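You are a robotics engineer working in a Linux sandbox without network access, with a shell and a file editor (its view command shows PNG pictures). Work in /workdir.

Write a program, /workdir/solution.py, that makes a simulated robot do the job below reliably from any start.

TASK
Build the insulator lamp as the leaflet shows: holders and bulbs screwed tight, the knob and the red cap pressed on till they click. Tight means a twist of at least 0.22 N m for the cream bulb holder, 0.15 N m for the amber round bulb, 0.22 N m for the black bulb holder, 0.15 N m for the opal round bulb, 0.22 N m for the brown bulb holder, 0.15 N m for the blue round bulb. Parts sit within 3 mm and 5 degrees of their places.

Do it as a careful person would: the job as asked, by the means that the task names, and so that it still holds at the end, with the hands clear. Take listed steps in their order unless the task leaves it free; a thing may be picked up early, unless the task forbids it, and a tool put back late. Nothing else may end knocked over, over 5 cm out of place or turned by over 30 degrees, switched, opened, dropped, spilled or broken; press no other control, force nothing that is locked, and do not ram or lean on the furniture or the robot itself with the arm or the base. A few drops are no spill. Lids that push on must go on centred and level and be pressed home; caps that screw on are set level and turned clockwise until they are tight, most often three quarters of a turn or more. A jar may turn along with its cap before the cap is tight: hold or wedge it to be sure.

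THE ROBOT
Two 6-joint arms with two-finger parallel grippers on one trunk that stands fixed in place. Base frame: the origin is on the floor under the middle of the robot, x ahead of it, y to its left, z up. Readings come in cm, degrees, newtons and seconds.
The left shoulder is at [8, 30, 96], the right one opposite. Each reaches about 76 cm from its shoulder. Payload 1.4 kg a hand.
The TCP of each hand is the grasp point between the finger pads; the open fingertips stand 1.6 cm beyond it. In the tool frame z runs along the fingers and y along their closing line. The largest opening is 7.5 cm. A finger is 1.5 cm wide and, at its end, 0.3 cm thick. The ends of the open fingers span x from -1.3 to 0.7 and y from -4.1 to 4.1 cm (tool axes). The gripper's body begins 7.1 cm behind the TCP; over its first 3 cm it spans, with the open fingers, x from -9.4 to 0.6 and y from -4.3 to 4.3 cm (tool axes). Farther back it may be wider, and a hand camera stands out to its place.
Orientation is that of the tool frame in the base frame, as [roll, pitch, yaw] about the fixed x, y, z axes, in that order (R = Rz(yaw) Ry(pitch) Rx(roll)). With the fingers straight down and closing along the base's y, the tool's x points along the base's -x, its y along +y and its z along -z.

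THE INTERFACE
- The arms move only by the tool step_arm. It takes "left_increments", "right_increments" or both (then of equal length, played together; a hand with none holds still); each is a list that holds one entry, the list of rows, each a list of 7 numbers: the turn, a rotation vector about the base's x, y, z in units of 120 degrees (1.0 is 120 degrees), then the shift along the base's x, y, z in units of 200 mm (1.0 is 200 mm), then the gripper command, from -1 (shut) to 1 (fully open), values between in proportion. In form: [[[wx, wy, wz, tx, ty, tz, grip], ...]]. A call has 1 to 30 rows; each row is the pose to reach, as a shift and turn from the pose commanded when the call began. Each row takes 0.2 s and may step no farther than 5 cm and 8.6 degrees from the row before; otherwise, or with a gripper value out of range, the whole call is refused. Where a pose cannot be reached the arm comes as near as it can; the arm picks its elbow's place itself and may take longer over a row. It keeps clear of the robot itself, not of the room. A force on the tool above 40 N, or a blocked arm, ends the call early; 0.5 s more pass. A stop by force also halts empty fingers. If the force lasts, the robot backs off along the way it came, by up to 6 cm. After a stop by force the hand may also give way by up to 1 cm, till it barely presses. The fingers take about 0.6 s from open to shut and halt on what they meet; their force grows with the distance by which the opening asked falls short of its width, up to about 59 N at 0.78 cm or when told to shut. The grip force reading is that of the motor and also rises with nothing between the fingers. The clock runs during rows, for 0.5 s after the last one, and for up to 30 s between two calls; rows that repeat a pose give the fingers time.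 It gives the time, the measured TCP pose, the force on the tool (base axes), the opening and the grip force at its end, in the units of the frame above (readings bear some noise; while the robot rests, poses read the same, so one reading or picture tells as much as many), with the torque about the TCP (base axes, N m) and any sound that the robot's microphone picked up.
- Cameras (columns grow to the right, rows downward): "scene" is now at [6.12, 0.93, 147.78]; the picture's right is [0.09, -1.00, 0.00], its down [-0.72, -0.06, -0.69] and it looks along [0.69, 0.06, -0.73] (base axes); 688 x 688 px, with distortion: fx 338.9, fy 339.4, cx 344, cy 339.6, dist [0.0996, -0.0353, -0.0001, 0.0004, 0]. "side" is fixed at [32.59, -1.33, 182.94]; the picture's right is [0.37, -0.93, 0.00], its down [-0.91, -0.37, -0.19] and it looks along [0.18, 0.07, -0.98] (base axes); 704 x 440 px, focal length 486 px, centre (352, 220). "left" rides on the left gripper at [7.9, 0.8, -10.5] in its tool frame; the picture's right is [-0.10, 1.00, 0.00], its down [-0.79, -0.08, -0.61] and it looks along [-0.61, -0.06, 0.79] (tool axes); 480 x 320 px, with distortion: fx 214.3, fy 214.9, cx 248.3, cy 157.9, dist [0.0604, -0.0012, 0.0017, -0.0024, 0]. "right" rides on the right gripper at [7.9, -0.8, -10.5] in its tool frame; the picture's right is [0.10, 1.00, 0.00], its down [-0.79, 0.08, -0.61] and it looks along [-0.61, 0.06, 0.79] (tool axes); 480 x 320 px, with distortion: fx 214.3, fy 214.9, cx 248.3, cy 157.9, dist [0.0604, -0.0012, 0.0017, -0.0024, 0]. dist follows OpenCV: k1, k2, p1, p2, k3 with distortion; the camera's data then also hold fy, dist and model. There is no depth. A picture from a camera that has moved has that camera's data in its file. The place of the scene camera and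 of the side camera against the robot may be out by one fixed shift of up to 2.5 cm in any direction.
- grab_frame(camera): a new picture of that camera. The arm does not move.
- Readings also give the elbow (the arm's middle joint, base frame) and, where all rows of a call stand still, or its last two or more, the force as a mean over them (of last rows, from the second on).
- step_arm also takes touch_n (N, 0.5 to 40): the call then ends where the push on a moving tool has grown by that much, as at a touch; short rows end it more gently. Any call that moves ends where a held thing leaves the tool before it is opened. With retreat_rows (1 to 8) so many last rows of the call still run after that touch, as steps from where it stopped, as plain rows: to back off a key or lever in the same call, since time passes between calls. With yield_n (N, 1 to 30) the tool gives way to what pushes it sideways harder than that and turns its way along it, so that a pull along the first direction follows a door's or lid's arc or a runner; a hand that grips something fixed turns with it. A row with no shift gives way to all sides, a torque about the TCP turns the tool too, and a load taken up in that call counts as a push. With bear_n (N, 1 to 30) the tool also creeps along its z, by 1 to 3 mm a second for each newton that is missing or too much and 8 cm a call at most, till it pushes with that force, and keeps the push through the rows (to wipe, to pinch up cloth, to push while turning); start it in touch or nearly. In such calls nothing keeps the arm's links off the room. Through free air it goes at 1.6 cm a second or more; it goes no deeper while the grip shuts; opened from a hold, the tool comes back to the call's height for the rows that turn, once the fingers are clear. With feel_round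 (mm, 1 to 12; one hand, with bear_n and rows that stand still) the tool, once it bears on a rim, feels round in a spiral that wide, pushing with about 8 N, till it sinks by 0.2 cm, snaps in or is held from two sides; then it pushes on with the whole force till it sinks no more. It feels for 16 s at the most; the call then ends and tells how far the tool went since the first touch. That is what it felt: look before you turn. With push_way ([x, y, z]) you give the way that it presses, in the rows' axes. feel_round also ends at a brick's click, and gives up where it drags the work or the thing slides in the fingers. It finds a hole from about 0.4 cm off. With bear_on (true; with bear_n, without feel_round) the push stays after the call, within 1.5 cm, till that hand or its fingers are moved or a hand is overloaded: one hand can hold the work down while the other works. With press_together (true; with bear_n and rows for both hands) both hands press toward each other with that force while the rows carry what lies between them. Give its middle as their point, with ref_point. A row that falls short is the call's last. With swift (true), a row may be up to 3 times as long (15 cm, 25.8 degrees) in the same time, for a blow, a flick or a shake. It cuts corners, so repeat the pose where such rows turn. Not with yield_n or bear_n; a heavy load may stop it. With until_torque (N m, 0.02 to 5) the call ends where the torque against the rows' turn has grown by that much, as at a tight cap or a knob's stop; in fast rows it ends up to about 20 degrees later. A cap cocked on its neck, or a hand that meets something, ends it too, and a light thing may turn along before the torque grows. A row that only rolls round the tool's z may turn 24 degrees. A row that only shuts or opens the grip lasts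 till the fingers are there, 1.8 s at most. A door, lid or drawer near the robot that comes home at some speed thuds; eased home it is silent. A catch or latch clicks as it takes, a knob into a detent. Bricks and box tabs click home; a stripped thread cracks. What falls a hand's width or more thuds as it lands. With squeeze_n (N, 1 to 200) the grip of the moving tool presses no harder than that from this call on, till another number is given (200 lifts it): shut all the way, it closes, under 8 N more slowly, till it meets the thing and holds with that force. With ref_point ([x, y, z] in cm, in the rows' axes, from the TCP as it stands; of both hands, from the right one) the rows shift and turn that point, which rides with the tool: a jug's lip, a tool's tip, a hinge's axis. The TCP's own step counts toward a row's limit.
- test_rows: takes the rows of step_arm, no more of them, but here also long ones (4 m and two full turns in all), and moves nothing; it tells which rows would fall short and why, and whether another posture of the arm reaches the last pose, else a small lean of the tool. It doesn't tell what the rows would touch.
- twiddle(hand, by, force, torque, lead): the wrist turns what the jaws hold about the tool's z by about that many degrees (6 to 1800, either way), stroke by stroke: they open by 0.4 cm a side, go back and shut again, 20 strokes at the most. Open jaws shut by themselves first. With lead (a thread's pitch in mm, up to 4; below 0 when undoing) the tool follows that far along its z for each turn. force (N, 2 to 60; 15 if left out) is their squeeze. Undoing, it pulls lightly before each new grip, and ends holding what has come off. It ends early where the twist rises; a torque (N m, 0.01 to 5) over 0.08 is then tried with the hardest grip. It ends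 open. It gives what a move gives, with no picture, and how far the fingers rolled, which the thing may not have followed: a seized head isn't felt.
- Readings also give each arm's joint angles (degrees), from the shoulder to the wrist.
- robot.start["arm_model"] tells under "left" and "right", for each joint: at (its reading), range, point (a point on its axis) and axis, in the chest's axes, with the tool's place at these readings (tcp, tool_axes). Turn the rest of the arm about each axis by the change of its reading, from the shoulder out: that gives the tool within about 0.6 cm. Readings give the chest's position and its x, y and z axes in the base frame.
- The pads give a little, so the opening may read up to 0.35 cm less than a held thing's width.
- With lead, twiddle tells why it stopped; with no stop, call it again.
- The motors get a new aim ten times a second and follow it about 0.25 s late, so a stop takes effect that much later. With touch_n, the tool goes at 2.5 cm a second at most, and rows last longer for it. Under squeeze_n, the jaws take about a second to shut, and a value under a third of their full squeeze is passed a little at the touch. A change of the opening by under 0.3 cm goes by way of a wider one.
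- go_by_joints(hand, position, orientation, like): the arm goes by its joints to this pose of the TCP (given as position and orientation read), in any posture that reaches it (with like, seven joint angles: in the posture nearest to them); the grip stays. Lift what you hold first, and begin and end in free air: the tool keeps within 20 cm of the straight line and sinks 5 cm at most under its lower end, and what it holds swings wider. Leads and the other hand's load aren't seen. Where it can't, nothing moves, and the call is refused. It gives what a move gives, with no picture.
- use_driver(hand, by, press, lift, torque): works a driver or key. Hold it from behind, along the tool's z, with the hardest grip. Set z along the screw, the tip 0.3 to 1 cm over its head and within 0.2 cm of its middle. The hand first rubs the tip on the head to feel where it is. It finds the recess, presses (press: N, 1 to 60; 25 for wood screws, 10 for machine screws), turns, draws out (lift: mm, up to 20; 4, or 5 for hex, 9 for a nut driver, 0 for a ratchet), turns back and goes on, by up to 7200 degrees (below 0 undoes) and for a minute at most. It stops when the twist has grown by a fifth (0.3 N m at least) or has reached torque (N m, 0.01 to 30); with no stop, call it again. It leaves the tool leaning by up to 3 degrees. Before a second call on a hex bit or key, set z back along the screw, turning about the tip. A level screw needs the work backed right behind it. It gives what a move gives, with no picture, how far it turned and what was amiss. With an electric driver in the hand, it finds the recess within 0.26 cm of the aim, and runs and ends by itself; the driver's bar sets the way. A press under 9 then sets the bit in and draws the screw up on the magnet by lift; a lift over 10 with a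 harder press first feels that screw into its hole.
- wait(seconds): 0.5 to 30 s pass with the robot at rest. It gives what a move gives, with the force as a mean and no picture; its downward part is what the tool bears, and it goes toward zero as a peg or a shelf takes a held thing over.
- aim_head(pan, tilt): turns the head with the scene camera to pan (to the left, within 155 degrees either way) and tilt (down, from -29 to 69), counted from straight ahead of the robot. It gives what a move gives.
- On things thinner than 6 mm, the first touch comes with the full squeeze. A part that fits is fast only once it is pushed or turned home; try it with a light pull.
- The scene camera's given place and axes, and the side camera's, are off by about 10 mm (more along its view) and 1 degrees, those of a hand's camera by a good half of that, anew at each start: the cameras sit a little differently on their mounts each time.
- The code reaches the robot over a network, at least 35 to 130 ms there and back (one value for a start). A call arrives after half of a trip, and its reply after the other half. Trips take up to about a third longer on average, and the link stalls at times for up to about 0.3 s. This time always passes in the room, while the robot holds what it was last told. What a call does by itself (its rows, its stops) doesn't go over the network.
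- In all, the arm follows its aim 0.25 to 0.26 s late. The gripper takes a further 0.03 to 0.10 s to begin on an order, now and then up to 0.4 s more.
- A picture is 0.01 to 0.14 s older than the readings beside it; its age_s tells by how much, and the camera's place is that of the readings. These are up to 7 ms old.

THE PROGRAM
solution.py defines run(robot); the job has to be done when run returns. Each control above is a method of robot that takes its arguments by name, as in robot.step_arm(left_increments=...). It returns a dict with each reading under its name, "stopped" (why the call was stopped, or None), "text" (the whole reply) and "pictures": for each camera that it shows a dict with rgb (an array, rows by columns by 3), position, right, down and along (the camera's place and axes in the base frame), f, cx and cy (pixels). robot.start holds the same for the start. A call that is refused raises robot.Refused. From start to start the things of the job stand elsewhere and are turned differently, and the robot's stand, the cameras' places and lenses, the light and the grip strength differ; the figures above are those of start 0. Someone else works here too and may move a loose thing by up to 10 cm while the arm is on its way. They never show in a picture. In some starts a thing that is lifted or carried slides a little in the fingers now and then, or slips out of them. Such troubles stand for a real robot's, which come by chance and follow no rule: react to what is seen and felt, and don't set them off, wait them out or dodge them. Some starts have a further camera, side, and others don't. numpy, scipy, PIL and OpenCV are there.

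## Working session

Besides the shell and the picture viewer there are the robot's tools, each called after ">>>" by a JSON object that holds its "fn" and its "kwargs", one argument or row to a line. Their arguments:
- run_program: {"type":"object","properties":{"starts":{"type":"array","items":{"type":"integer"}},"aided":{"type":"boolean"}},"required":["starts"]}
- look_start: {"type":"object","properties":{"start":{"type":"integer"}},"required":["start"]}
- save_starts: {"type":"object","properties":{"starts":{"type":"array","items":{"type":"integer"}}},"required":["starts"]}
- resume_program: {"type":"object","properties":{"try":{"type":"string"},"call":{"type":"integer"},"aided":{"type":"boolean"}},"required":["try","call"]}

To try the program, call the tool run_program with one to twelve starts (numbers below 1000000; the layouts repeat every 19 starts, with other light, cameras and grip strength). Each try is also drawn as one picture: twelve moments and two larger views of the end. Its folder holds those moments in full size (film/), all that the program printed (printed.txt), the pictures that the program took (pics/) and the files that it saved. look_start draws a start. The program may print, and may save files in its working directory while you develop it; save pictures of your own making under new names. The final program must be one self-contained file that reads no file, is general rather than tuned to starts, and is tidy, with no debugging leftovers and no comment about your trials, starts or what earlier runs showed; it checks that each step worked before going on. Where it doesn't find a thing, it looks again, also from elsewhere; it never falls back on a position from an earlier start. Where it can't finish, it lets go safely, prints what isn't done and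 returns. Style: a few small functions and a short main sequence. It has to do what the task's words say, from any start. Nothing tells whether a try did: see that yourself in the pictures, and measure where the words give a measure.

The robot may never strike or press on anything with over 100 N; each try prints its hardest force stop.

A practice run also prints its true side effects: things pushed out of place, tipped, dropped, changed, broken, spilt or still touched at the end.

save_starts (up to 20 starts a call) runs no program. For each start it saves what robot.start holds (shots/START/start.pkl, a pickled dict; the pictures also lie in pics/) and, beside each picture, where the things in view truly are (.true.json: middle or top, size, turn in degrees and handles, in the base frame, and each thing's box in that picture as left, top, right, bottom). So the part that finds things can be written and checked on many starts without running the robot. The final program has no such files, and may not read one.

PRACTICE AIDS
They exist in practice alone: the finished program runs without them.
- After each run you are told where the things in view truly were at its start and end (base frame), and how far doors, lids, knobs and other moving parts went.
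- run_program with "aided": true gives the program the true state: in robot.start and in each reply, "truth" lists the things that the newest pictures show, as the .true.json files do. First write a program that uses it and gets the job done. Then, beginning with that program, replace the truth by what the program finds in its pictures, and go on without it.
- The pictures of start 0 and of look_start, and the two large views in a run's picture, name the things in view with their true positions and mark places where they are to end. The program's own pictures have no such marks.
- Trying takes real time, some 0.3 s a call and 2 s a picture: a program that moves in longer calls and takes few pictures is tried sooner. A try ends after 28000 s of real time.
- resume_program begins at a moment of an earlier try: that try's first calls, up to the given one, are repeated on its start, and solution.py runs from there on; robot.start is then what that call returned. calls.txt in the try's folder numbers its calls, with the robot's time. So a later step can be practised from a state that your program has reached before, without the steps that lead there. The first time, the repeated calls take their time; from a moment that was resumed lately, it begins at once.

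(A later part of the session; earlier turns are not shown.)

```bash
cd /workdir && sed -n 1400,1892p solution.py
```

```text
    T = arm.held.pose()
    return pose(foot, unit(np.cross(T[:3, 2], Z)) * np.arccos(min(T[2, 2], 1)) / DEG) @ pose(-T[:3, 3]) @ arm.pose()


def see_held(arm):
    """Looks, and finds out how the held part now sits in the fingers; gives the view and whether the part shows."""
    part, view = arm.held, arm.look()
    part.loosen(slack(part, 0.015, 0.3))
    fit, pads = view.track(part), pad_height(part)
    quality = better = fit.quality if fit else 0
    if fit and fit.share > 0.2 and quality < 0.63:
        pivots = [0] if quality > 0.45 else [0, -14, 14, -28, 28, -45, 45, -65, 65]
        better, T = best_fit(view, part, [part.pose() @ turned(pose(), pads, Y * a) for a in pivots], slack(part, 0.4, 6))
        move = inv(part.pose()) @ T if better > 0.45 else None
        if better > 0.45 and better > quality + 0.08 + norm(apply(move, pads)[:2]) ** 2 / 4 + min(norm(move[:2, 2]) / 4, 0.12):
            part.attach(arm.wrist, inv(arm.pose()) @ T, slack(part, 0.2, 4))
            view.track(part)
    return view, max(quality, better) > 0.35


def left_to_touch(view, part):
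    """Whether it is for the fingers to tell that a part is there: a screwed one on a base that shows, for a pale bulb may not."""
    return part.parent and part.kind in SCREWED and shows_base(view, part.parent)


def confirm(view, part, complaint):
    """Complains if a picture lacks a part; one that has plainly left the base has to be looked for again."""
    if lacks(view, part) and not left_to_touch(view, part):
        if part.parent and view.fits[part].quality < 0.25 and shows_base(view, part.parent):
            part.lose()
        raise Trouble(f"the {part.name} {complaint}")


def close_on(arm, part, grip):
    """Comes to a grip on a part that is close by, and shuts the fingers on it."""
    within = [0.2, 0.2, 0.3] if part.kind in SCREWED else 0.17
    arm.settle(part.pose() @ grip, within)
    view = arm.look()
    confirm(view, part, "is not between the fingers")
    miss = arm.settle(part.pose() @ grip, within, tries=3)
    if miss > 3:
        raise Trouble(f"the hand does not get to the {part.name}")
    if abs(arm.jaws(0) - 2 * part.shape.radius + 0.1) > 0.4:
        if part.parent and arm.reading("width") < part.shape.radius:
            part.lose()
        raise Trouble(f"the fingers did not shut on the {part.name}")


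def come_down(arm, goal):
    arm.follow(raised(goal, HOVER - 1), raised(goal, 3), step=1.5)
    arm.follow(raised(goal, 2.5), raised(goal, 1), step=1)
    arm.follow(goal, step=0.7)


def reach_for(hold, part):
    """Comes down over a part, after making sure that it and its neighbours are still where they were."""
    arm, cell = hold.arm, hold.arm.cell
    arm.opening = opening_for(part)
    travel(arm, raised(part.pose() @ hold.grip, HOVER))
    (part.parent or part).loosen(sliding((part.parent or part).pose(), 0.3, 1 if part.stands() else 6))
    view = arm.look()
    if not part.parent and part in view.fits and view.fits[part].quality < 0.55:
        quality, T = best_fit(view, part, [part.pose()], sliding(part.pose(), 1, 10))
        if quality > max(view.fits[part].quality + 0.12, 0.45):
            view.enter(part, T)
            view.fits[part] = view.track(part)
    if part.parent:
        confirm(view, part, "is not on its peg")
    gone = [other for other in cell.parts if not other.parent and norm(other.foot() - part.foot()) < 10 and lacks(view, other)]
    for other in gone:
        cell.drop(other)
        view.things.remove(other)
    if gone or not (shows(view, part) or left_to_touch(view, part)):
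        cell.search(view)
        raise Trouble(f"the {(gone + [part])[0].name} is not where it was")
    part.sure, goal = True, part.pose() @ hold.grip
    if Room(cell, part).arm_gaps(arm, raised(goal, 0.5), arm.wrist.joints_for(goal), hand_balls(arm.opening)).min() < 0.1:
        raise Trouble(f"there is too little room round the {part.name}")
    come_down(arm, goal)


def pick(hold, part):
    arm = hold.arm
    arm.shunned.append(part.pose() @ hold.grip)
    reach_for(hold, part)
    close_on(arm, part, hold.grip)
    arm.shunned.pop()
    seen = inv(arm.pose()) @ part.pose()
    axis = unit(seen[:3, 2] * [1, 0, 1])
    origin = pose(seen[:3, 3] * [1, 0, 1], Y * np.arctan2(axis[0], axis[2]) / DEG)
    part.attach(arm.wrist, origin, spread(*[0] * 6), keep=(1, 0, 1, 0, 1, 0))
    part.loosen(slack(part, 0.08, 2))
    arm.held = part
    arm.follow(raised(arm.pose(), HOVER))
    if not see_held(arm)[1]:
        raise Trouble(f"the {part.name} does not show in the fingers")


def let_go(arm, parent, origin, noise):
    """Opens the fingers; the part is then taken to be at origin on its parent."""
    part = arm.held
    arm.relax()
    arm.held = None
    part.attach(parent, origin, noise, keep=(parent is None,) * 2 + (0,) * 4)
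    arm.jaws(opening_for(part, 0.5))


def withdraw(arm, part):
    """Lifts the open hand off a part, and checks that the part stays."""
    arm.follow(raised(arm.pose(), HOVER))
    view = arm.look()
    confirm(view, part, "did not stay where it was put")


def place_for(arm, wanted):
    """Where and with what pose of the tool to put the held part down: as wanted if that can be, leaning if it must."""
    part, cell = arm.held, arm.cell
    room, leans = Room(cell, part), [0] if part.kind == "bulb" else [0, 7, -7, 15, -15, 20, -20]
    for rests in ([] if wanted is None else [wanted], upright_rests(cell, part), lying_rests(cell, part)):
        options = [(best_hold(room, arm, opening_for(part), rest, resting(part.kind, lean) @ inv(part.origin)), abs(lean), rest)
                   for rest in rests for lean in (leans if rest[2, 2] > 0.9 else [0])]
        if any(hold.cost < np.inf for hold, _, _ in options):
            hold, lean, rest = min(options, key=lambda each: each[0].cost + each[1] / 5)
            return rest, rest @ hold.grip
    raise Trouble(f"there is no place to put the {part.name}")


def set_down(arm, wanted=None):
    """Puts the held part down to rest."""
    part, (rest, tool) = arm.held, place_for(arm, wanted)
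    place = tool @ part.origin
    travel(arm, raised(tool, HOVER))
    for height in (3.5, 0.5):
        see_held(arm)
        arm.follow(raised(place, height) @ inv(part.origin), step=1.2)
    for _ in range(3):
        above = part.foot()[2] - place[2, 3]
        if above > 0.05:
            arm.strain[:] = 0
            arm.follow(raised(arm.pose(), -min(above + 0.1, 0.6)), step=0.3)
    arm.strain[:] = 0
    rest = pose((part.foot() - place[:3, 3]) * [1, 1, 0]) @ rest
    let_go(arm, None, rest, sliding(rest, 0.2, 3))
    withdraw(arm, part)


def see_base(view, base):
    if not shows_base(view, base):
        raise Trouble("the base is not where it was")


def drag(arm, goal):
    """Slides what the hand grips over the table until the tool is at goal, bearing as much of its weight as the wrist can."""
    start, share, pull, most = arm.pose(), 0, np.zeros(3), 4
    arm.strain[:] = 0
    for _ in range(30):
        target = between(start, goal, share)
        gives = [arm.give(pull + lift * Z, target[:3, 3]) for lift in range(int(most), -11, -1)]
        give = min(gives, key=lambda each: max(abs(each[3]), MOST_LEAD - 3))
        lead = eased(arm.wrist.joints_for(target) + give) - arm.wrist.joints
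        arm.send([chain(arm.side, arm.wrist.joints + np.clip(lead, -MOST_LEAD, MOST_LEAD))[-1]], firm=True)
        lag = (target - arm.pose())[:3, 3]
        if share == 1 and norm(lag[:2]) < 0.4 or norm(pull) > 22:
            break
        pull[:2] += 2.5 * lag[:2]
        most = min(most + 3, 7 + norm(pull), 16) if lag[2] > -0.7 else max(most - 1, 0)
        share = min(share + 0.7 / norm((goal - start)[:3, 3]) * (norm(lag[:2]) < 0.8), 1)
    arm.relax()


def shift_base(cell, goal):
    """Takes the base by its long rod and slides it to a pose nearby."""
    base, rod, opening = cell.base, pose(PEGS["long rod"].at), 4.5
    cost, arm, grip = plan_drag(cell, goal, rod, opening)
    if cost == np.inf:
        raise Trouble("no hand can take the base")
    arm.opening = opening
    travel(arm, raised(base.pose() @ rod @ grip, HOVER + 3))
    base.loosen(sliding(base.pose(), 0.3, 1))
    see_base(arm.look(), base)
    come_down(arm, base.pose() @ rod @ grip)
    arm.look()
    arm.settle(base.pose() @ rod @ grip, 0.2)
    if abs(arm.jaws(0) - 2 * PEGS["long rod"].radius) > 0.5:
        raise Trouble("the fingers did not shut on the long rod")
    start = arm.pose()
    base.loosen(sliding(base.pose(), 0.7, 4))
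    drag(arm, goal @ inv(base.pose()) @ start)
    base.origin = pose((arm.pose() - start)[:3, 3] * [1, 1, 0]) @ base.origin
    arm.jaws(opening)
    arm.follow(raised(arm.pose(), HOVER + 3))
    cell.glance()
    if norm(goal[:3, 3] - base.foot()) > 1.3:
        raise Trouble("the base did not get to its place")


# ---------------------------------------------------------------- fitting parts

# How far above its seat a part stops until it is pressed or screwed.
CATCH = {"holder": 0.45, "bulb": 0.9, "cap": 0.3, "knob": 0.4}
TWIST = 0.45
# Where a peg is felt for, away from the shoulder and across; a part that misses it skids away from the shoulder.
PROBES = [(-0.15, 0), (-0.35, 0), (-0.2, 0.22), (-0.2, -0.22), (0.15, 0), (-0.6, 0),
          (-0.4, 0.4), (-0.4, -0.4), (0, 0.42), (0, -0.42), (-0.9, 0.12), (-0.9, -0.15), (0.4, 0.12), (0.4, -0.12)]


def height_on(cell, step, part):
    return part.foot()[2] - seat_of(cell, step)[2, 3]


def line_up(arm, step):
    """Brings the held part upright just over its peg, by sight."""
    cell = arm.cell
    cell.base.loosen(sliding(cell.base.pose(), 0.1, 0.3))
    for height in (1.1, 0.4):
        view, shown = see_held(arm)
        see_base(view, cell.base)
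        if not shown:
            raise Trouble(f"the {arm.held.name} does not show in the fingers")
        over = seat_of(cell, step)[:3, 3] + Z * (entry_of(step) + height)
        arm.follow(upright(arm, over), step=0.8)
    for _ in range(3):
        if norm((arm.held.foot() - over)[:2]) > 0.1:
            arm.follow(upright(arm, over))
    arm.strain[:] = 0


def wiggle(arm, foot, radius, by_way_of=()):
    """Sends the held part to foot; with a radius it goes round a circle there, pushing so lightly that friction holds the wrist."""
    circle = [foot + radius * spoke for spoke in Round.SPOKES[::6]] if radius else []
    joints = arm.wrist.joints_for(np.array([upright(arm, point) for point in [*by_way_of, *circle, foot]]))
    joints[len(by_way_of):] += arm.give(-1.5 * Z, foot) * [1, 1, 1, 0.25, 1, 1] * bool(radius)
    arm.send([chain(arm.side, each)[-1] for each in joints], firm=True)


def slide_down(arm, step, spot, outward):
    """Lowers the held part from spot, wiggling it ever wider where it catches; tells whether it went down its peg."""
    part, entry, catch = arm.held, entry_of(step), CATCH.get(arm.held.kind, 0)
    wiggle(arm, spot + Z * (entry - 0.55), 0.2, [np.r_[part.foot()[:2], spot[2] + entry + 0.7]] + [spot + Z * (entry + h) for h in (0.7, 0.35, 0)])
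    height, radius = entry, 0.2
    while radius < 0.9:
        before, height = height, height_on(arm.cell, step, part)
        if height < catch + 0.3:
            return norm((part.foot() - seat_of(arm.cell, step)[:3, 3])[:2]) < 0.85
        if height < entry - 0.5:
            spot = np.r_[part.foot()[:2], spot[2]]
        elif (part.foot() - spot) @ outward > 0.3 + 0.2 * (height < entry - 0.25):
            return False
        radius = 0 if height < before - 0.3 else radius + 0.15
        wiggle(arm, spot + Z * max(height - (0.7 if height > entry - 1.2 else 2.5), catch - 0.1), radius)
    return False


def sink(arm, step):
    """Feels for the peg round where it is seen and lowers the held part on it; tells whether it is down."""
    seat = seat_of(arm.cell, step)[:3, 3]
    outward = unit((seat - shoulder(arm.side)) * [1, 1, 0])
    for out, across in PROBES:
        if slide_down(arm, step, seat + out * outward + across * np.cross(Z, outward), outward):
            see_held(arm)
            return arm.cell.clicked or arm.held.pose()[2, 2] > 0.97 and height_on(arm.cell, step, arm.held) < CATCH.get(arm.held.kind, 0) + 0.8
        if height_on(arm.cell, step, arm.held) < entry_of(step) - 1:
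            break
    return False


def holds_fast(arm):
    """Whether the held part resists a light pull, or in doubt a firmer one."""
    arm.relax()
    before = arm.pose()[2, 3]
    for most in (0.25, 1.2):
        arm.follow(raised(arm.pose(), 1.1), step=0.6)
        if arm.pose()[2, 3] < before + most:
            return True
    return False


def press_home(arm):
    """Presses ever harder, straight down the peg, until the part clicks."""
    part, spot = arm.held, arm.held.foot()
    for _ in range(9):
        over = np.r_[spot[:2], part.foot()[2]]
        if arm.cell.clicked or norm(part.foot() - over) > 0.5 or norm(arm.reading("force")) > 27:
            break
        arm.run([arm.wrist.joints_for(between(arm.pose(), upright(arm, over), 0.7)) + arm.give(-2.5 * Z, part.foot())], 0.4)
    arm.relax(keep=0.15)
    return arm.cell.clicked


def swing(arm, part, angle, sinking=0.0, **options):
    """Swings the hand about a part's upright axis; tells how far it went and whether a twist stopped it."""
    start, shares = arm.pose(), np.linspace(0, 1, int(abs(angle) / 4) + 2)[1:]
    tools = np.array([raised(turned(start, part.foot(), Z * angle * share), -sinking * share) for share in shares])
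    stopped = arm.run(arm.wrist.joints_for(tools), **options)
    return rotvec(arm.pose() @ inv(start))[2], stopped


def start_thread(arm):
    arm.follow(raised(arm.pose(), -0.5))
    swing(arm, arm.held, -40, step=1)
    return holds_fast(arm)


def on_peg(step, left):
    """The pose on the base of a part that is left so far above its seat, and its covariance."""
    return pose(PEGS[step.peg].at + Z * (step.seat + left)), spread(0.05, 0.05, 0.1, 0.3, 0.3, 0)


def landed_on(arm, step, part):
    """Looks whether a part that has slipped out of the fingers has come down on its peg."""
    arm.relax()
    arm.jaws(opening_for(part, 0.5))
    arm.follow(raised(arm.pose(), max(TABLE + BASE_TOP + step.seat + entry_of(step) + 5 - arm.pose()[2, 3], 2)))
    part.attach(arm.cell.base, *on_peg(step, CATCH.get(part.kind, 0)))
    part.seen = True
    view = arm.look()
    if not shows(view, part):
        part.lose()
    elif part.kind not in PRESSED or arm.cell.clicked:
        part.step = step


def fit_on(arm, step):
    """Puts the held part on its peg. Gives up, with the part in the hand, if this grip cannot do it."""
    cell, part = arm.cell, arm.held
    fasten = start_thread if part.kind in SCREWED else press_home if part.kind in PRESSED else None
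    for _ in range(2):
        hold = seat_hold(Room(cell, part), arm, part, step, inv(part.origin))
        if hold.cost == np.inf:
            break
        travel(arm, raised(seat_of(cell, step) @ hold.grip, entry_of(step) + 2.5))
        cell.clicked = False
        try:
            line_up(arm, step)
            if sink(arm, step) and (not fasten or fasten(arm)):
                let_go(arm, cell.base, *on_peg(step, CATCH[part.kind] if part.kind in SCREWED else 0))
                part.step = step if cell.clicked or part.kind not in PRESSED else None
                withdraw(arm, part)
                return True
        except Trouble:
            if not part.seen:
                landed_on(arm, step, part)
            raise
        arm.relax()
        arm.follow(raised(arm.pose(), max(entry_of(step) + 2 - height_on(cell, step, part), 0)), step=1)
        see_held(arm)
    return False


def tighten(cell, part):
    """Screws a part down, stroke by stroke, until two strokes in a row end at the twist."""
    hold, sweep = plan_stroke(cell, part)
    if not hold:
        raise Trouble(f"no hand can turn the {part.name}")
    arm, lead, total, stopped = hold.arm, CATCH[part.kind] / SCREWED[part.kind], 0, False
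    arm.shunned.append(part.pose() @ hold.grip)
    reach_for(hold, part)
    while total < 1.7 * SCREWED[part.kind]:
        close_on(arm, part, hold.grip)
        arm.strain[:] = 0
        sinking = np.clip(height_on(cell, part.step, part), 0, lead * sweep)
        (angle, stopped), stopped_before = swing(arm, part, -sweep, sinking, until_torque=TWIST), stopped
        part.correct(np.r_[Z * sinking * angle / sweep, 0, 0, 0])
        part.loosen(spread(0, 0, 0.03, 0, 0, 0))
        cell.base.loosen(sliding(cell.base.pose(), 0.03, 0.2))
        arm.relax()
        arm.jaws(opening_for(part, 0.5))
        total -= angle
        if stopped and stopped_before and angle > -35:
            arm.shunned.pop()
            return withdraw(arm, part)
        swing(arm, part, rotvec(part.pose() @ hold.grip @ inv(arm.pose()))[2])
    raise Trouble(f"the {part.name} does not get tight")


# ---------------------------------------------------------------- the job

def loose_parts(cell, name):
    """The parts of this name that are not yet home; they are looked for, from ever more sides, if none is known."""
    for look in [cell.glance] + [lambda arm=arm: look_round(arm) for arm in cell.arms] + [None]:
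        parts = [part for part in cell.parts if part.name == name and not part.step]
        if any(part.seen for part in parts) and cell.base.seen:
            return [part for part in parts if part.seen]
        if not look:
            raise Trouble(f"the {name if cell.base.seen else 'base'} is nowhere to be seen")
        for part in parts:
            part.lost = True
        look()


def move_aside(cell, part, most):
    """Stands a part in a handier place, if picking it up costs less than most."""
    _, hold, rest = plan_fetch(cell, LAST_STEP[part.name], part, by_way_of_table=True)
    if rest is None or hold.cost >= most:
        return False
    pick(hold, part)
    set_down(hold.arm, rest)
    return True


def fetch_from_behind(cell, part, shift):
    """Slides the base out of the way of a part and stands that part in a handier place; a base that went far is slid back."""
    cell.site = cell.site if cell.shifts else cell.base.pose()
    cell.shifts += 1
    if persist(cell, shift_base, pose(shift) @ cell.base.pose(), attempts=4):
        persist(cell, move_aside, part, 12)
    if norm(cell.base.foot() - cell.site[:3, 3]) > 4.4:
        persist(cell, shift_base, cell.site, attempts=4)
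    if cell.troubled:
        raise Trouble(f"making room for the {part.name} did not go as planned")


def clear_the_way(cell, step):
    """Where a part will be hard to get at, moves that part now, or else a neighbour, or else the base."""
    loose = [part for part in cell.parts if part.seen and not part.parent]
    for part in loose:
        at_risk = part.name == step.name or SLAB.distance(apply(inv(cell.base.pose()), part.foot())) < 17
        later = cost_later(cell, part) if at_risk else 0
        if later < 6 or move_aside(cell, part, min(later - 2, 10)):
            continue
        neighbours = [other for other in loose if 0 < norm(other.foot() - part.foot()) < 20]
        if any(cost_later(cell, part, other) < later - 3 and move_aside(cell, other, 6) for other in neighbours):
            continue
        if later > 9 and cell.shifts < 3:
            shift, then = plan_shift(cell, part)
            if then < min(later - 3, 6 + STEPS.index(step)):
                fetch_from_behind(cell, part, shift)


def mount(cell, step):
    """Gets the part of a step onto its peg, by way of the table where one grip cannot do it."""
    for _ in range(6):
        plans = [(*plan_fetch(cell, step, part), part) for part in loose_parts(cell, step.name)]
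        cost, hold, rest, part = min(plans, key=lambda plan: plan[0])
        if cost == np.inf:
            cell.drop(part)
            raise Trouble(f"no hand can fetch the {step.name}")
        pick(hold, part)
        if rest is not None or not fit_on(hold.arm, step):
            set_down(hold.arm, rest)
        if part.step:
            return part
    raise Trouble(f"the {step.name} does not go on")


def clear_hands(cell):
    """Puts down or lets go of what the hand at work has, and parks it."""
    arm = cell.busy
    if arm:
        arm.relax()
        if not arm.held:
            arm.jaws(max(arm.opening, arm.reading("width") + 1))
        arm.follow(raised(arm.pose(), np.clip(TABLE + 20 - arm.pose()[2, 3], 0, 12)))
        if arm.held:
            set_down(arm)
        park(arm)


def do_step(cell, step):
    """Does one step of the leaflet, or what is left of it."""
    if not all(part.seen for part in cell.parts):
        cell.glance()
    part = next((part for part in cell.parts if part.step == step), None)
    if not part:
        clear_the_way(cell, step)
        part = mount(cell, step)
    if part.kind in SCREWED:
        tighten(cell, part)


def persist(cell, action, *arguments, attempts=8):
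    """Tries an action until it works, taking stock after each trouble; tells whether it did work."""
    for _ in range(attempts):
        try:
            if cell.troubled:
                clear_hands(cell)
                cell.glance()
                cell.troubled = False
            action(cell, *arguments)
            return True
        except Exception as trouble:
            cell.troubled = True
            print(f"Trouble: {trouble}")
    return False


def run(robot):
    cell, to_do = Cell(robot), list(STEPS)
    if persist(cell, survey):
        while to_do and persist(cell, do_step, to_do[0]):
            to_do.pop(0)
    persist(cell, clear_hands)
    print("Not done: " + ", ".join(f"{step.name} ({step.peg})" for step in to_do) if to_do else "The lamp is built.")
```

>>> {"fn": "run_program", "kwargs": {
  "starts": [212,213,214,215,216,217,218,219,221,222,226,227],
  "aided": false
}}

```text
start 212: the program ran to its end; ended at 1783 s after 990 calls; force stops 0; side effects: none; picture: runs/027_start212/film.png
truly, at the start (base frame, cm): oak lamp base middle [48.0, 10.0, 81.5], turned -90.0 degrees; brass cup middle [36.7, 40.9, 74.6], turned -57.0 degrees; brown insulator middle [44.8, 50.0, 75.8], turned 163.0 degrees; brass cup middle [57.6, 39.5, 74.6], turned 5.0 degrees; white insulator middle [46.7, 32.7, 75.8], turned 121.0 degrees; steel collar middle [59.2, 10.9, 74.7], turned 36.0 degrees; green insulator middle [32.1, 13.6, 75.8], turned 8.0 degrees; brass cup middle [37.1, 31.0, 74.6], turned -118.0 degrees; copper sleeve middle [37.7, 11.5, 75.4], turned 170.0 degrees; white insulator middle [57.0, 30.1, 75.8], turned -67.0 degrees; cream bulb holder middle [31.1, 6.4, 76.5], turned -146.0 degrees; amber round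 bulb middle [31.7, -25.1, 77.8], turned -35.0 degrees; black bulb holder middle [40.5, -21.9, 76.5], turned 111.0 degrees; opal round bulb middle [58.6, -32.6, 77.8], turned -133.0 degrees; brown bulb holder middle [31.3, -33.5, 76.5], turned 3.0 degrees; blue round bulb middle [32.6, -2.8, 77.8], turned -32.0 degrees
truly, at the end (base frame, cm): oak lamp base middle [48.0, 10.0, 81.5], turned -90.0 degrees; brass cup middle [49.4, -0.2, 78.8], turned -60.0 degrees; brown insulator middle [49.4, 20.1, 81.2], turned 126.0 degrees; brass cup middle [49.5, 20.2, 78.8], turned -17.0 degrees; white insulator middle [49.5, 10.0, 81.2], turned 83.0 degrees; steel collar middle [49.4, 9.9, 83.7], turned 81.0 degrees; green insulator middle [49.5, 10.0, 86.2], turned 37.0 degrees; brass cup middle [49.5, 10.0, 78.8], turned 155.0 degrees; copper sleeve middle [49.3, -0.2, 80.8], turned 163.0 degrees; white insulator middle [49.3, -0.2, 84.0], turned -106.0 degrees; cream bulb holder middle [49.4, 20.2, 85.5], turned -122.0 degrees; amber round bulb middle [49.4, 20.2, 89.0], turned -161.0 degrees; black bulb holder middle [49.4, 10.0, 90.5], turned 116.0 degrees; opal round bulb middle [49.4, 10.0, 94.0], turned 95.0 degrees; brown bulb holder middle [49.4, -0.2, 88.3], turned -47.0 degrees; blue round bulb middle [49.4, -0.2, 91.8], turned 152.0 degrees
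Trouble: the brass cup is not between the fingers
The lamp is built.

start 213: the program ran to its end; ended at 1720 s after 1004 calls; force stops 0; side effects: none; picture: runs/027_start213/film.png
truly, at the start (base frame, cm): oak lamp base middle [47.7, 11.4, 81.5], turned -97.0 degrees; brass cup middle [48.6, 48.9, 74.6], turned 128.0 degrees; brown insulator middle [61.6, 32.5, 75.8], turned 75.0 degrees; brass cup middle [33.8, 35.5, 74.6], turned -173.0 degrees; white insulator middle [29.2, 46.2, 75.8], turned -98.0 degrees; steel collar middle [34.4, 26.5, 74.7], turned 98.0 degrees; green insulator middle [46.1, 34.2, 75.8], turned 162.0 degrees; brass cup middle [29.9, 9.6, 74.6], turned -69.0 degrees; copper sleeve middle [40.3, 34.7, 75.4], turned -168.0 degrees; white insulator middle [36.5, 42.9, 75.8], turned -89.0 degrees; cream bulb holder middle [34.9, -14.3, 76.5], turned 91.0 degrees; amber round bulb middle [56.3, -28.3, 77.8], turned -88.0 degrees; black bulb holder middle [35.3, -32.4, 76.5], turned -18.0 degrees; opal round bulb middle [29.6, -7.8, 77.8], turned 93.0 degrees; brown bulb holder middle [62.3, -5.1, 76.5], turned 72.0 degrees; blue round bulb middle [28.4, 0.2, 77.8], turned -10.0 degrees
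truly, at the end (base frame, cm): oak lamp base middle [47.7, 11.4, 81.5], turned -98.0 degrees; brass cup middle [50.4, 21.3, 78.8], turned 92.0 degrees; brown insulator middle [50.5, 21.3, 81.2], turned 62.0 degrees; brass cup middle [47.7, 1.1, 78.8], turned 101.0 degrees; white insulator middle [47.7, 1.0, 84.0], turned -124.0 degrees; steel collar middle [49.0, 11.2, 83.7], turned 21.0 degrees; green insulator middle [49.1, 11.1, 86.2], turned 139.0 degrees; brass cup middle [49.2, 11.2, 78.8], turned -27.0 degrees; copper sleeve middle [47.8, 1.0, 80.8], turned 151.0 degrees; white insulator middle [49.1, 11.3, 81.2], turned -135.0 degrees; cream bulb holder middle [50.4, 21.3, 85.5], turned 119.0 degrees; amber round bulb middle [50.4, 21.3, 89.0], turned 127.0 degrees; black bulb holder middle [49.1, 11.2, 90.5], turned 66.0 degrees; opal round bulb middle [49.1, 11.2, 94.0], turned -27.0 degrees; brown bulb holder middle [47.7, 1.1, 88.3], turned 68.0 degrees; blue round bulb middle [47.7, 1.1, 91.8], turned 154.0 degrees
Trouble: the steel collar is not between the fingers
The lamp is built.

start 214: the program ran to its end; ended at 1743 s after 1105 calls; force stops 0; side effects: none; picture: runs/027_start214/film.png
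truly, at the start (base frame, cm): oak lamp base middle [57.0, 1.1, 81.5], turned -91.0 degrees; brass cup middle [50.3, 23.8, 74.6], turned 55.0 degrees; brown insulator middle [47.5, 32.8, 75.8], turned 176.0 degrees; brass cup middle [42.3, -0.8, 74.6], turned 88.0 degrees; white insulator middle [72.1, 25.4, 75.8], turned 9.0 degrees; steel collar middle [41.9, 11.2, 74.7], turned 129.0 degrees; green insulator middle [59.2, 23.3, 75.8], turned -45.0 degrees; brass cup middle [38.1, 19.9, 74.6], turned 86.0 degrees; copper sleeve middle [41.2, -19.0, 75.4], turned -85.0 degrees; white insulator middle [71.4, 33.9, 75.8], turned 172.0 degrees; cream bulb holder middle [75.6, -28.2, 76.5], turned -18.0 degrees; amber round bulb middle [37.9, -39.0, 77.8], turned -153.0 degrees; black bulb holder middle [46.8, -16.5, 76.5], turned 8.0 degrees; opal round bulb middle [67.8, -20.7, 77.8], turned 79.0 degrees; brown bulb holder middle [76.1, -15.7, 76.5], turned -72.0 degrees; blue round bulb middle [46.1, -31.2, 77.8], turned 73.0 degrees
truly, at the end (base frame, cm): oak lamp base middle [56.8, 1.2, 81.5], turned -90.0 degrees; brass cup middle [58.3, -9.1, 78.8], turned 22.0 degrees; brown insulator middle [58.3, 11.4, 81.2], turned 152.0 degrees; brass cup middle [58.2, 11.4, 78.8], turned 114.0 degrees; white insulator middle [58.3, -9.1, 84.0], turned 0.0 degrees; steel collar middle [58.2, 1.1, 83.7], turned 129.0 degrees; green insulator middle [58.3, 1.1, 86.2], turned -62.0 degrees; brass cup middle [58.3, 1.1, 78.8], turned 54.0 degrees; copper sleeve middle [58.3, -9.1, 80.8], turned -80.0 degrees; white insulator middle [58.2, 1.1, 81.2], turned 148.0 degrees; cream bulb holder middle [58.2, 11.4, 85.5], turned -1.0 degrees; amber round bulb middle [58.2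, 11.4, 89.0], turned 101.0 degrees; black bulb holder middle [58.2, 1.2, 90.5], turned -12.0 degrees; opal round bulb middle [58.2, 1.2, 94.0], turned 16.0 degrees; brown bulb holder middle [58.2, -9.0, 88.3], turned -103.0 degrees; blue round bulb middle [58.2, -9.0, 91.8], turned -64.0 degrees
Trouble: the red cap is not between the fingers
The lamp is built.

start 215: the program ran to its end; ended at 1943 s after 1275 calls; force stops 0; side effects: none; picture: runs/027_start215/film.png
truly, at the start (base frame, cm): oak lamp base middle [67.6, 10.9, 81.5], turned -105.0 degrees; brass cup middle [51.4, 13.8, 74.6], turned -37.0 degrees; brown insulator middle [42.8, 23.3, 75.8], turned -126.0 degrees; brass cup middle [65.6, 33.5, 74.6], turned 1.0 degrees; white insulator middle [48.7, 39.0, 75.8], turned -1.0 degrees; steel collar middle [42.6, 32.4, 74.7], turned 88.0 degrees; green insulator middle [55.6, 37.6, 75.8], turned -19.0 degrees; brass cup middle [57.1, 48.0, 74.6], turned 76.0 degrees; copper sleeve middle [44.4, 11.8, 75.4], turned -12.0 degrees; white insulator middle [74.7, 46.5, 75.8], turned 55.0 degrees; cream bulb holder middle [46.3, -33.1, 76.5], turned 22.0 degrees; amber round bulb middle [44.3, -8.7, 77.8], turned -70.0 degrees; black bulb holder middle [41.5, 3.5, 76.5], turned 149.0 degrees; opal round bulb middle [53.4, -21.8, 77.8], turned 152.0 degrees; brown bulb holder middle [44.7, -23.2, 76.5], turned 143.0 degrees; blue round bulb middle [49.0, 5.5, 77.8], turned 30.0 degrees
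truly, at the end (base frame, cm): oak lamp base middle [67.6, 10.9, 81.5], turned -105.0 degrees; brass cup middle [66.2, 0.8, 78.8], turned -63.0 degrees; brown insulator middle [71.6, 20.4, 81.2], turned -160.0 degrees; brass cup middle [69.0, 10.5, 78.8], turned -8.0 degrees; white insulator middle [69.0, 10.5, 81.2], turned -31.0 degrees; steel collar middle [68.9, 10.6, 83.7], turned 23.0 degrees; green insulator middle [69.0, 10.5, 86.2], turned -43.0 degrees; brass cup middle [71.5, 20.4, 78.8], turned 50.0 degrees; copper sleeve middle [66.3, 0.8, 80.8], turned -28.0 degrees; white insulator middle [66.3, 0.6, 84.0], turned 21.0 degrees; cream bulb holder middle [71.6, 20.4, 85.5], turned 86.0 degrees; amber round bulb middle [71.6, 20.4, 89.0], turned 161.0 degrees; black bulb holder middle [68.9, 10.6, 90.5], turned 137.0 degrees; opal round bulb middle [68.9, 10.6, 94.0], turned 18.0 degrees; brown bulb holder middle [66.3, 0.7, 88.3], turned 162.0 degrees; blue round bulb middle [66.3, 0.7, 91.8], turned -133.0 degrees
Trouble: the black knob is not between the fingers
Trouble: the hand does not get to the white insulator
The lamp is built.

start 216: the program ran to its end; ended at 1755 s after 1050 calls; force stops 0; side effects: none; picture: runs/027_start216/film.png
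truly, at the start (base frame, cm): oak lamp base middle [51.2, -5.5, 81.5], turned -95.0 degrees; brass cup middle [32.2, 23.1, 74.6], turned 83.0 degrees; brown insulator middle [44.0, 19.7, 75.8], turned -59.0 degrees; brass cup middle [32.0, 6.4, 74.6], turned -131.0 degrees; white insulator middle [60.8, 18.5, 75.8], turned 70.0 degrees; steel collar middle [38.7, 8.2, 74.7], turned 26.0 degrees; green insulator middle [38.2, -1.0, 75.8], turned -174.0 degrees; brass cup middle [36.1, -13.4, 74.6], turned 121.0 degrees; copper sleeve middle [61.6, 0.9, 75.4], turned -140.0 degrees; white insulator middle [47.5, 30.2, 75.8], turned -107.0 degrees; cream bulb holder middle [36.5, -36.8, 76.5], turned -39.0 degrees; amber round bulb middle [47.2, -34.8, 77.8], turned 14.0 degrees; black bulb holder middle [42.9, -45.9, 76.5], turned 105.0 degrees; opal round bulb middle [66.8, -23.8, 77.8], turned -75.0 degrees; brown bulb holder middle [38.2, -28.7, 76.5], turned 44.0 degrees; blue round bulb middle [64.5, -48.0, 77.8], turned 5.0 degrees
truly, at the end (base frame, cm): oak lamp base middle [51.1, -5.5, 81.5], turned -94.0 degrees; brass cup middle [52.6, -5.5, 78.8], turned 47.0 degrees; brown insulator middle [53.3, 4.5, 81.2], turned -73.0 degrees; brass cup middle [53.4, 4.6, 78.8], turned -111.0 degrees; white insulator middle [51.8, -15.8, 84.0], turned 37.0 degrees; steel collar middle [52.6, -5.6, 83.7], turned 7.0 degrees; green insulator middle [52.6, -5.6, 86.2], turned 175.0 degrees; brass cup middle [51.8, -15.8, 78.8], turned 116.0 degrees; copper sleeve middle [51.8, -15.7, 80.8], turned -178.0 degrees; white insulator middle [52.6, -5.7, 81.2], turned -143.0 degrees; cream bulb holder middle [53.3, 4.6, 85.5], turned -50.0 degrees; amber round bulb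 middle [53.3, 4.6, 89.0], turned -110.0 degrees; black bulb holder middle [52.5, -5.6, 90.5], turned 129.0 degrees; opal round bulb middle [52.5, -5.6, 94.0], turned 141.0 degrees; brown bulb holder middle [51.8, -15.8, 88.3], turned 38.0 degrees; blue round bulb middle [51.8, -15.8, 91.8], turned -123.0 degrees
The lamp is built.

start 217: the program ran to its end; ended at 1770 s after 1162 calls; force stops 0; side effects: none; picture: runs/027_start217/film.png
truly, at the start (base frame, cm): oak lamp base middle [58.0, 15.0, 81.5], turned -90.0 degrees; brass cup middle [46.4, 48.5, 74.6], turned -119.0 degrees; brown insulator middle [43.8, 29.7, 75.8], turned -152.0 degrees; brass cup middle [43.0, 13.3, 74.6], turned -68.0 degrees; white insulator middle [53.7, 38.4, 75.8], turned -148.0 degrees; steel collar middle [36.4, 18.6, 74.7], turned -176.0 degrees; green insulator middle [69.3, 16.7, 75.8], turned 111.0 degrees; brass cup middle [69.1, 37.4, 74.6], turned 79.0 degrees; copper sleeve middle [47.5, -1.0, 75.4], turned -60.0 degrees; white insulator middle [65.5, 49.2, 75.8], turned 137.0 degrees; cream bulb holder middle [49.3, -14.3, 76.5], turned 9.0 degrees; amber round bulb middle [67.9, -7.1, 77.8], turned 87.0 degrees; black bulb holder middle [40.7, -12.7, 76.5], turned -167.0 degrees; opal round bulb middle [63.2, -29.5, 77.8], turned -108.0 degrees; brown bulb holder middle [45.4, 5.6, 76.5], turned 59.0 degrees; blue round bulb middle [37.6, -25.2, 77.8], turned 162.0 degrees
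truly, at the end (base frame, cm): oak lamp base middle [57.9, 15.0, 81.5], turned -91.0 degrees; brass cup middle [59.4, 15.0, 78.8], turned -172.0 degrees; brown insulator middle [59.4, 25.1, 81.2], turned -160.0 degrees; brass cup middle [59.5, 25.2, 78.8], turned -48.0 degrees; white insulator middle [59.3, 14.9, 81.2], turned -174.0 degrees; steel collar middle [59.3, 15.0, 83.7], turned -174.0 degrees; green insulator middle [59.3, 15.0, 86.2], turned 114.0 degrees; brass cup middle [59.1, 4.7, 78.8], turned 74.0 degrees; copper sleeve middle [59.2, 4.7, 80.8], turned -26.0 degrees; white insulator middle [59.2, 4.7, 84.0], turned 92.0 degrees; cream bulb holder middle [59.4, 25.2, 85.5], turned 24.0 degrees; amber round bulb middle [59.4, 25.2, 89.0], turned -45.0 degrees; black bulb holder middle [59.3, 15.0, 90.5], turned -161.0 degrees; opal round bulb middle [59.3, 15.0, 94.0], turned 129.0 degrees; brown bulb holder middle [59.2, 4.8, 88.3], turned 51.0 degrees; blue round bulb middle [59.2, 4.8, 91.8], turned 50.0 degrees
The lamp is built.

start 218: the program ran to its end; ended at 1754 s after 994 calls; force stops 0; side effects: none; picture: runs/027_start218/film.png
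truly, at the start (base frame, cm): oak lamp base middle [43.0, 0.0, 81.5], turned -90.0 degrees; brass cup middle [26.2, 29.4, 74.6], turned -162.0 degrees; brown insulator middle [31.2, 9.5, 75.8], turned 100.0 degrees; brass cup middle [26.0, 39.9, 74.6], turned -65.0 degrees; white insulator middle [20.6, -2.1, 75.8], turned -2.0 degrees; steel collar middle [54.6, -9.8, 74.7], turned 168.0 degrees; green insulator middle [31.1, 18.9, 75.8], turned -120.0 degrees; brass cup middle [38.5, 32.7, 74.6], turned -94.0 degrees; copper sleeve middle [21.8, -12.5, 75.4], turned 154.0 degrees; white insulator middle [45.4, 21.2, 75.8], turned 164.0 degrees; cream bulb holder middle [30.0, -8.3, 76.5], turned 11.0 degrees; amber round bulb middle [61.9, -31.5, 77.8], turned 128.0 degrees; black bulb holder middle [31.1, -20.5, 76.5], turned 0.0 degrees; opal round bulb middle [43.9, -46.4, 77.8], turned -15.0 degrees; brown bulb holder middle [23.7, -19.8, 76.5], turned 105.0 degrees; blue round bulb middle [29.4, -27.6, 77.8], turned -89.0 degrees
truly, at the end (base frame, cm): oak lamp base middle [43.0, 0.0, 81.5], turned -90.0 degrees; brass cup middle [44.4, -0.1, 78.8], turned 80.0 degrees; brown insulator middle [44.4, 10.1, 81.2], turned 117.0 degrees; brass cup middle [44.3, -10.3, 78.8], turned 143.0 degrees; white insulator middle [44.4, -10.3, 84.0], turned -99.0 degrees; steel collar middle [44.4, 0.1, 83.7], turned 169.0 degrees; green insulator middle [44.5, 0.0, 86.2], turned -145.0 degrees; brass cup middle [44.4, 10.2, 78.8], turned -125.0 degrees; copper sleeve middle [44.4, -10.2, 80.8], turned 92.0 degrees; white insulator middle [44.5, 0.0, 81.2], turned 140.0 degrees; cream bulb holder middle [44.4, 10.2, 85.5], turned 21.0 degrees; amber round bulb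 middle [44.4, 10.2, 89.0], turned 11.0 degrees; black bulb holder middle [44.4, 0.0, 90.5], turned -3.0 degrees; opal round bulb middle [44.4, 0.0, 94.0], turned -125.0 degrees; brown bulb holder middle [44.4, -10.2, 88.3], turned 180.0 degrees; blue round bulb middle [44.4, -10.2, 91.8], turned 73.0 degrees
The lamp is built.

start 219: the program ran to its end; ended at 1750 s after 996 calls; force stops 0; side effects: none; picture: runs/027_start219/film.png
truly, at the start (base frame, cm): oak lamp base middle [41.0, 18.0, 81.5], turned -87.0 degrees; brass cup middle [21.6, 27.2, 74.6], turned -46.0 degrees; brown insulator middle [51.6, 49.1, 75.8], turned -103.0 degrees; brass cup middle [24.7, 16.9, 74.6], turned 62.0 degrees; white insulator middle [46.1, 42.1, 75.8], turned 84.0 degrees; steel collar middle [31.0, 38.0, 74.7], turned 58.0 degrees; green insulator middle [54.5, 16.0, 75.8], turned 74.0 degrees; brass cup middle [25.2, 51.5, 74.6], turned 41.0 degrees; copper sleeve middle [31.2, 7.2, 75.4], turned 177.0 degrees; white insulator middle [42.4, 51.3, 75.8], turned 170.0 degrees; cream bulb holder middle [23.5, -15.1, 76.5], turned 33.0 degrees; amber round bulb middle [63.6, -11.3, 77.8], turned -33.0 degrees; black bulb holder middle [33.0, -4.6, 76.5], turned 41.0 degrees; opal round bulb middle [38.2, -22.7, 77.8], turned -93.0 degrees; brown bulb holder middle [26.4, -22.1, 76.5], turned -176.0 degrees; blue round bulb middle [54.1, -3.5, 77.8], turned -79.0 degrees
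truly, at the end (base frame, cm): oak lamp base middle [42.0, 15.0, 81.5], turned -90.0 degrees; brass cup middle [43.4, 4.7, 78.8], turned 59.0 degrees; brown insulator middle [43.3, 25.1, 81.2], turned -131.0 degrees; brass cup middle [43.4, 15.0, 78.8], turned 2.0 degrees; white insulator middle [43.4, 4.7, 84.0], turned 30.0 degrees; steel collar middle [43.4, 15.0, 83.7], turned 18.0 degrees; green insulator middle [43.4, 14.9, 86.2], turned 117.0 degrees; brass cup middle [43.4, 25.1, 78.8], turned -22.0 degrees; copper sleeve middle [43.4, 4.8, 80.8], turned -162.0 degrees; white insulator middle [43.4, 15.0, 81.2], turned 113.0 degrees; cream bulb holder middle [43.4, 25.2, 85.5], turned 148.0 degrees; amber round bulb middle [43.4, 25.2, 89.0], turned -172.0 degrees; black bulb holder middle [43.4, 15.0, 90.5], turned 30.0 degrees; opal round bulb middle [43.4, 15.0, 94.0], turned 139.0 degrees; brown bulb holder middle [43.4, 4.8, 88.3], turned -163.0 degrees; blue round bulb middle [43.4, 4.8, 91.8], turned 130.0 degrees
The lamp is built.

start 221: the program ran to its end; ended at 1766 s after 1095 calls; force stops 0; side effects: none; picture: runs/027_start221/film.png
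truly, at the start (base frame, cm): oak lamp base middle [53.4, 4.8, 81.5], turned -91.0 degrees; brass cup middle [41.3, 19.4, 74.6], turned -83.0 degrees; brown insulator middle [44.7, 30.7, 75.8], turned -1.0 degrees; brass cup middle [50.5, 39.5, 74.6], turned 122.0 degrees; white insulator middle [62.2, 42.4, 75.8], turned -74.0 degrees; steel collar middle [63.5, 2.2, 74.7], turned 17.0 degrees; green insulator middle [35.3, 43.2, 75.8], turned -47.0 degrees; brass cup middle [53.6, 27.3, 74.6], turned -100.0 degrees; copper sleeve middle [34.3, 1.9, 75.4], turned 152.0 degrees; white insulator middle [60.4, 33.6, 75.8], turned 171.0 degrees; cream bulb holder middle [34.1, -16.3, 76.5], turned -153.0 degrees; amber round bulb middle [45.7, -19.9, 77.8], turned -11.0 degrees; black bulb holder middle [38.6, -26.7, 76.5], turned 88.0 degrees; opal round bulb middle [33.2, -35.3, 77.8], turned -179.0 degrees; brown bulb holder middle [41.1, -0.9, 76.5], turned 171.0 degrees; blue round bulb middle [66.9, -12.9, 77.8], turned -82.0 degrees
truly, at the end (base frame, cm): oak lamp base middle [51.2, 7.8, 81.5], turned -86.0 degrees; brass cup middle [52.6, 7.9, 78.8], turned -115.0 degrees; brown insulator middle [51.9, 18.0, 81.2], turned -19.0 degrees; brass cup middle [51.9, 18.0, 78.8], turned 97.0 degrees; white insulator middle [53.4, -2.3, 84.0], turned -121.0 degrees; steel collar middle [52.5, 7.9, 83.7], turned 32.0 degrees; green insulator middle [52.6, 7.8, 86.2], turned -93.0 degrees; brass cup middle [53.4, -2.3, 78.8], turned -76.0 degrees; copper sleeve middle [53.4, -2.2, 80.8], turned 133.0 degrees; white insulator middle [52.6, 7.8, 81.2], turned 141.0 degrees; cream bulb holder middle [51.8, 18.1, 85.5], turned -132.0 degrees; amber round bulb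 middle [51.8, 18.1, 89.0], turned -142.0 degrees; black bulb holder middle [52.6, 7.9, 90.5], turned 150.0 degrees; opal round bulb middle [52.6, 7.9, 94.0], turned 132.0 degrees; brown bulb holder middle [53.3, -2.3, 88.3], turned 143.0 degrees; blue round bulb middle [53.3, -2.3, 91.8], turned 131.0 degrees
The lamp is built.

start 222: the program ran to its end; ended at 1859 s after 1180 calls; force stops 0; side effects: none; picture: runs/027_start222/film.png
truly, at the start (base frame, cm): oak lamp base middle [58.0, 5.0, 81.5], turned -90.0 degrees; brass cup middle [58.0, 25.0, 74.6], turned -78.0 degrees; brown insulator middle [42.7, 27.6, 75.8], turned -116.0 degrees; brass cup middle [53.9, 42.9, 74.6], turned -115.0 degrees; white insulator middle [51.0, 29.2, 75.8], turned -98.0 degrees; steel collar middle [42.6, 4.0, 74.7], turned 1.0 degrees; green insulator middle [42.7, 18.2, 75.8], turned 143.0 degrees; brass cup middle [38.3, 35.3, 74.6], turned 166.0 degrees; copper sleeve middle [40.3, -5.7, 75.4], turned -138.0 degrees; white insulator middle [58.4, 32.4, 75.8], turned 115.0 degrees; cream bulb holder middle [43.5, -11.6, 76.5], turned -168.0 degrees; amber round bulb middle [46.6, -31.8, 77.8], turned -50.0 degrees; black bulb holder middle [72.6, -0.8, 76.5], turned -137.0 degrees; opal round bulb middle [73.8, -17.1, 77.8], turned 81.0 degrees; brown bulb holder middle [39.0, -36.4, 76.5], turned 38.0 degrees; blue round bulb middle [48.3, -23.2, 77.8], turned 5.0 degrees
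truly, at the end (base frame, cm): oak lamp base middle [58.2, 5.4, 81.5], turned -89.0 degrees; brass cup middle [59.7, -4.8, 78.8], turned -46.0 degrees; brown insulator middle [59.5, 15.6, 81.2], turned -134.0 degrees; brass cup middle [59.4, 15.6, 78.8], turned -150.0 degrees; white insulator middle [59.7, -4.8, 84.0], turned -120.0 degrees; steel collar middle [59.6, 5.4, 83.7], turned -46.0 degrees; green insulator middle [59.7, 5.4, 86.2], turned 164.0 degrees; brass cup middle [59.7, 5.4, 78.8], turned 170.0 degrees; copper sleeve middle [59.8, -4.8, 80.8], turned -142.0 degrees; white insulator middle [59.7, 5.4, 81.2], turned 88.0 degrees; cream bulb holder middle [59.5, 15.6, 85.5], turned -152.0 degrees; amber round bulb middle [59.5, 15.6, 89.0], turned -177.0 degrees; black bulb holder middle [59.6, 5.4, 90.5], turned -156.0 degrees; opal round bulb middle [59.6, 5.4, 94.0], turned -103.0 degrees; brown bulb holder middle [59.7, -4.8, 88.3], turned 47.0 degrees; blue round bulb middle [59.7, -4.8, 91.8], turned -145.0 degrees
The lamp is built.

start 226: the program ran to its end; ended at 1675 s after 1004 calls; force stops 0; side effects: none; picture: runs/027_start226/film.png
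truly, at the start (base frame, cm): oak lamp base middle [51.3, 12.8, 81.5], turned -88.0 degrees; brass cup middle [37.5, 28.6, 74.6], turned 172.0 degrees; brown insulator middle [37.7, 43.2, 75.8], turned 106.0 degrees; brass cup middle [28.8, 33.0, 74.6], turned 94.0 degrees; white insulator middle [47.0, 33.3, 75.8], turned -25.0 degrees; steel collar middle [31.2, -15.6, 74.7], turned 165.0 degrees; green insulator middle [40.2, 15.1, 75.8], turned -137.0 degrees; brass cup middle [31.5, 21.0, 74.6], turned 37.0 degrees; copper sleeve middle [33.0, 10.1, 75.4], turned 125.0 degrees; white insulator middle [52.3, 45.3, 75.8], turned -91.0 degrees; cream bulb holder middle [38.1, -24.3, 76.5], turned -103.0 degrees; amber round bulb middle [29.5, -25.7, 77.8], turned -175.0 degrees; black bulb holder middle [45.3, -38.8, 76.5], turned 179.0 degrees; opal round bulb middle [50.8, -26.6, 77.8], turned 135.0 degrees; brown bulb holder middle [23.9, -5.2, 76.5], turned 97.0 degrees; blue round bulb middle [58.2, -11.5, 77.8], turned 108.0 degrees
truly, at the end (base frame, cm): oak lamp base middle [51.3, 12.8, 81.5], turned -88.0 degrees; brass cup middle [52.4, 23.0, 78.8], turned 168.0 degrees; brown insulator middle [52.5, 22.9, 81.2], turned 76.0 degrees; brass cup middle [52.9, 2.6, 78.8], turned 128.0 degrees; white insulator middle [53.0, 2.5, 84.0], turned -46.0 degrees; steel collar middle [52.7, 12.9, 83.7], turned -135.0 degrees; green insulator middle [52.8, 12.8, 86.2], turned -133.0 degrees; brass cup middle [52.6, 12.7, 78.8], turned 23.0 degrees; copper sleeve middle [53.0, 2.6, 80.8], turned 141.0 degrees; white insulator middle [52.8, 12.8, 81.2], turned -125.0 degrees; cream bulb holder middle [52.4, 23.0, 85.5], turned -63.0 degrees; amber round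 bulb middle [52.4, 23.0, 89.0], turned 79.0 degrees; black bulb holder middle [52.7, 12.8, 90.5], turned -142.0 degrees; opal round bulb middle [52.7, 12.8, 94.0], turned 12.0 degrees; brown bulb holder middle [53.0, 2.6, 88.3], turned -167.0 degrees; blue round bulb middle [52.9, 2.6, 91.8], turned -37.0 degrees
The lamp is built.

start 227: the program ran to its end; ended at 1671 s after 980 calls; force stops 0; side effects: none; picture: runs/027_start227/film.png
truly, at the start (base frame, cm): oak lamp base middle [51.1, 8.4, 81.5], turned 90.0 degrees; brass cup middle [29.6, 24.3, 74.6], turned 11.0 degrees; brown insulator middle [38.7, 26.8, 75.8], turned -146.0 degrees; brass cup middle [56.2, 29.2, 74.6], turned 163.0 degrees; white insulator middle [33.1, 40.3, 75.8], turned 91.0 degrees; steel collar middle [29.5, 17.7, 74.7], turned 40.0 degrees; green insulator middle [40.4, 18.9, 75.8], turned 23.0 degrees; brass cup middle [57.0, 38.5, 74.6], turned 171.0 degrees; copper sleeve middle [26.4, -8.7, 75.4], turned -55.0 degrees; white insulator middle [47.4, 39.8, 75.8], turned 120.0 degrees; cream bulb holder middle [38.3, -0.9, 76.5], turned 159.0 degrees; amber round bulb middle [58.1, -21.0, 77.8], turned 62.0 degrees; black bulb holder middle [33.5, -22.7, 76.5], turned -128.0 degrees; opal round bulb middle [59.1, -39.9, 77.8], turned -142.0 degrees; brown bulb holder middle [29.4, -14.5, 76.5], turned -109.0 degrees; blue round bulb middle [33.2, -29.5, 77.8], turned -179.0 degrees
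truly, at the end (base frame, cm): oak lamp base middle [51.1, 8.4, 81.5], turned 90.0 degrees; brass cup middle [49.7, 18.5, 78.8], turned 73.0 degrees; brown insulator middle [49.7, -1.9, 81.2], turned -177.0 degrees; brass cup middle [49.7, 8.4, 78.8], turned 153.0 degrees; white insulator middle [49.7, 18.6, 84.0], turned 35.0 degrees; steel collar middle [49.7, 8.4, 83.7], turned 74.0 degrees; green insulator middle [49.8, 8.4, 86.2], turned 13.0 degrees; brass cup middle [49.7, -1.9, 78.8], turned 129.0 degrees; copper sleeve middle [49.7, 18.6, 80.8], turned 9.0 degrees; white insulator middle [49.7, 8.3, 81.2], turned 81.0 degrees; cream bulb holder middle [49.7, -1.8, 85.5], turned 128.0 degrees; amber round bulb middle [49.7, -1.8, 89.0], turned -78.0 degrees; black bulb holder middle [49.7, 8.4, 90.5], turned -106.0 degrees; opal round bulb middle [49.7, 8.4, 94.0], turned 104.0 degrees; brown bulb holder middle [49.7, 18.6, 88.3], turned -81.0 degrees; blue round bulb middle [49.7, 18.6, 91.8], turned 66.0 degrees
The lamp is built.
```

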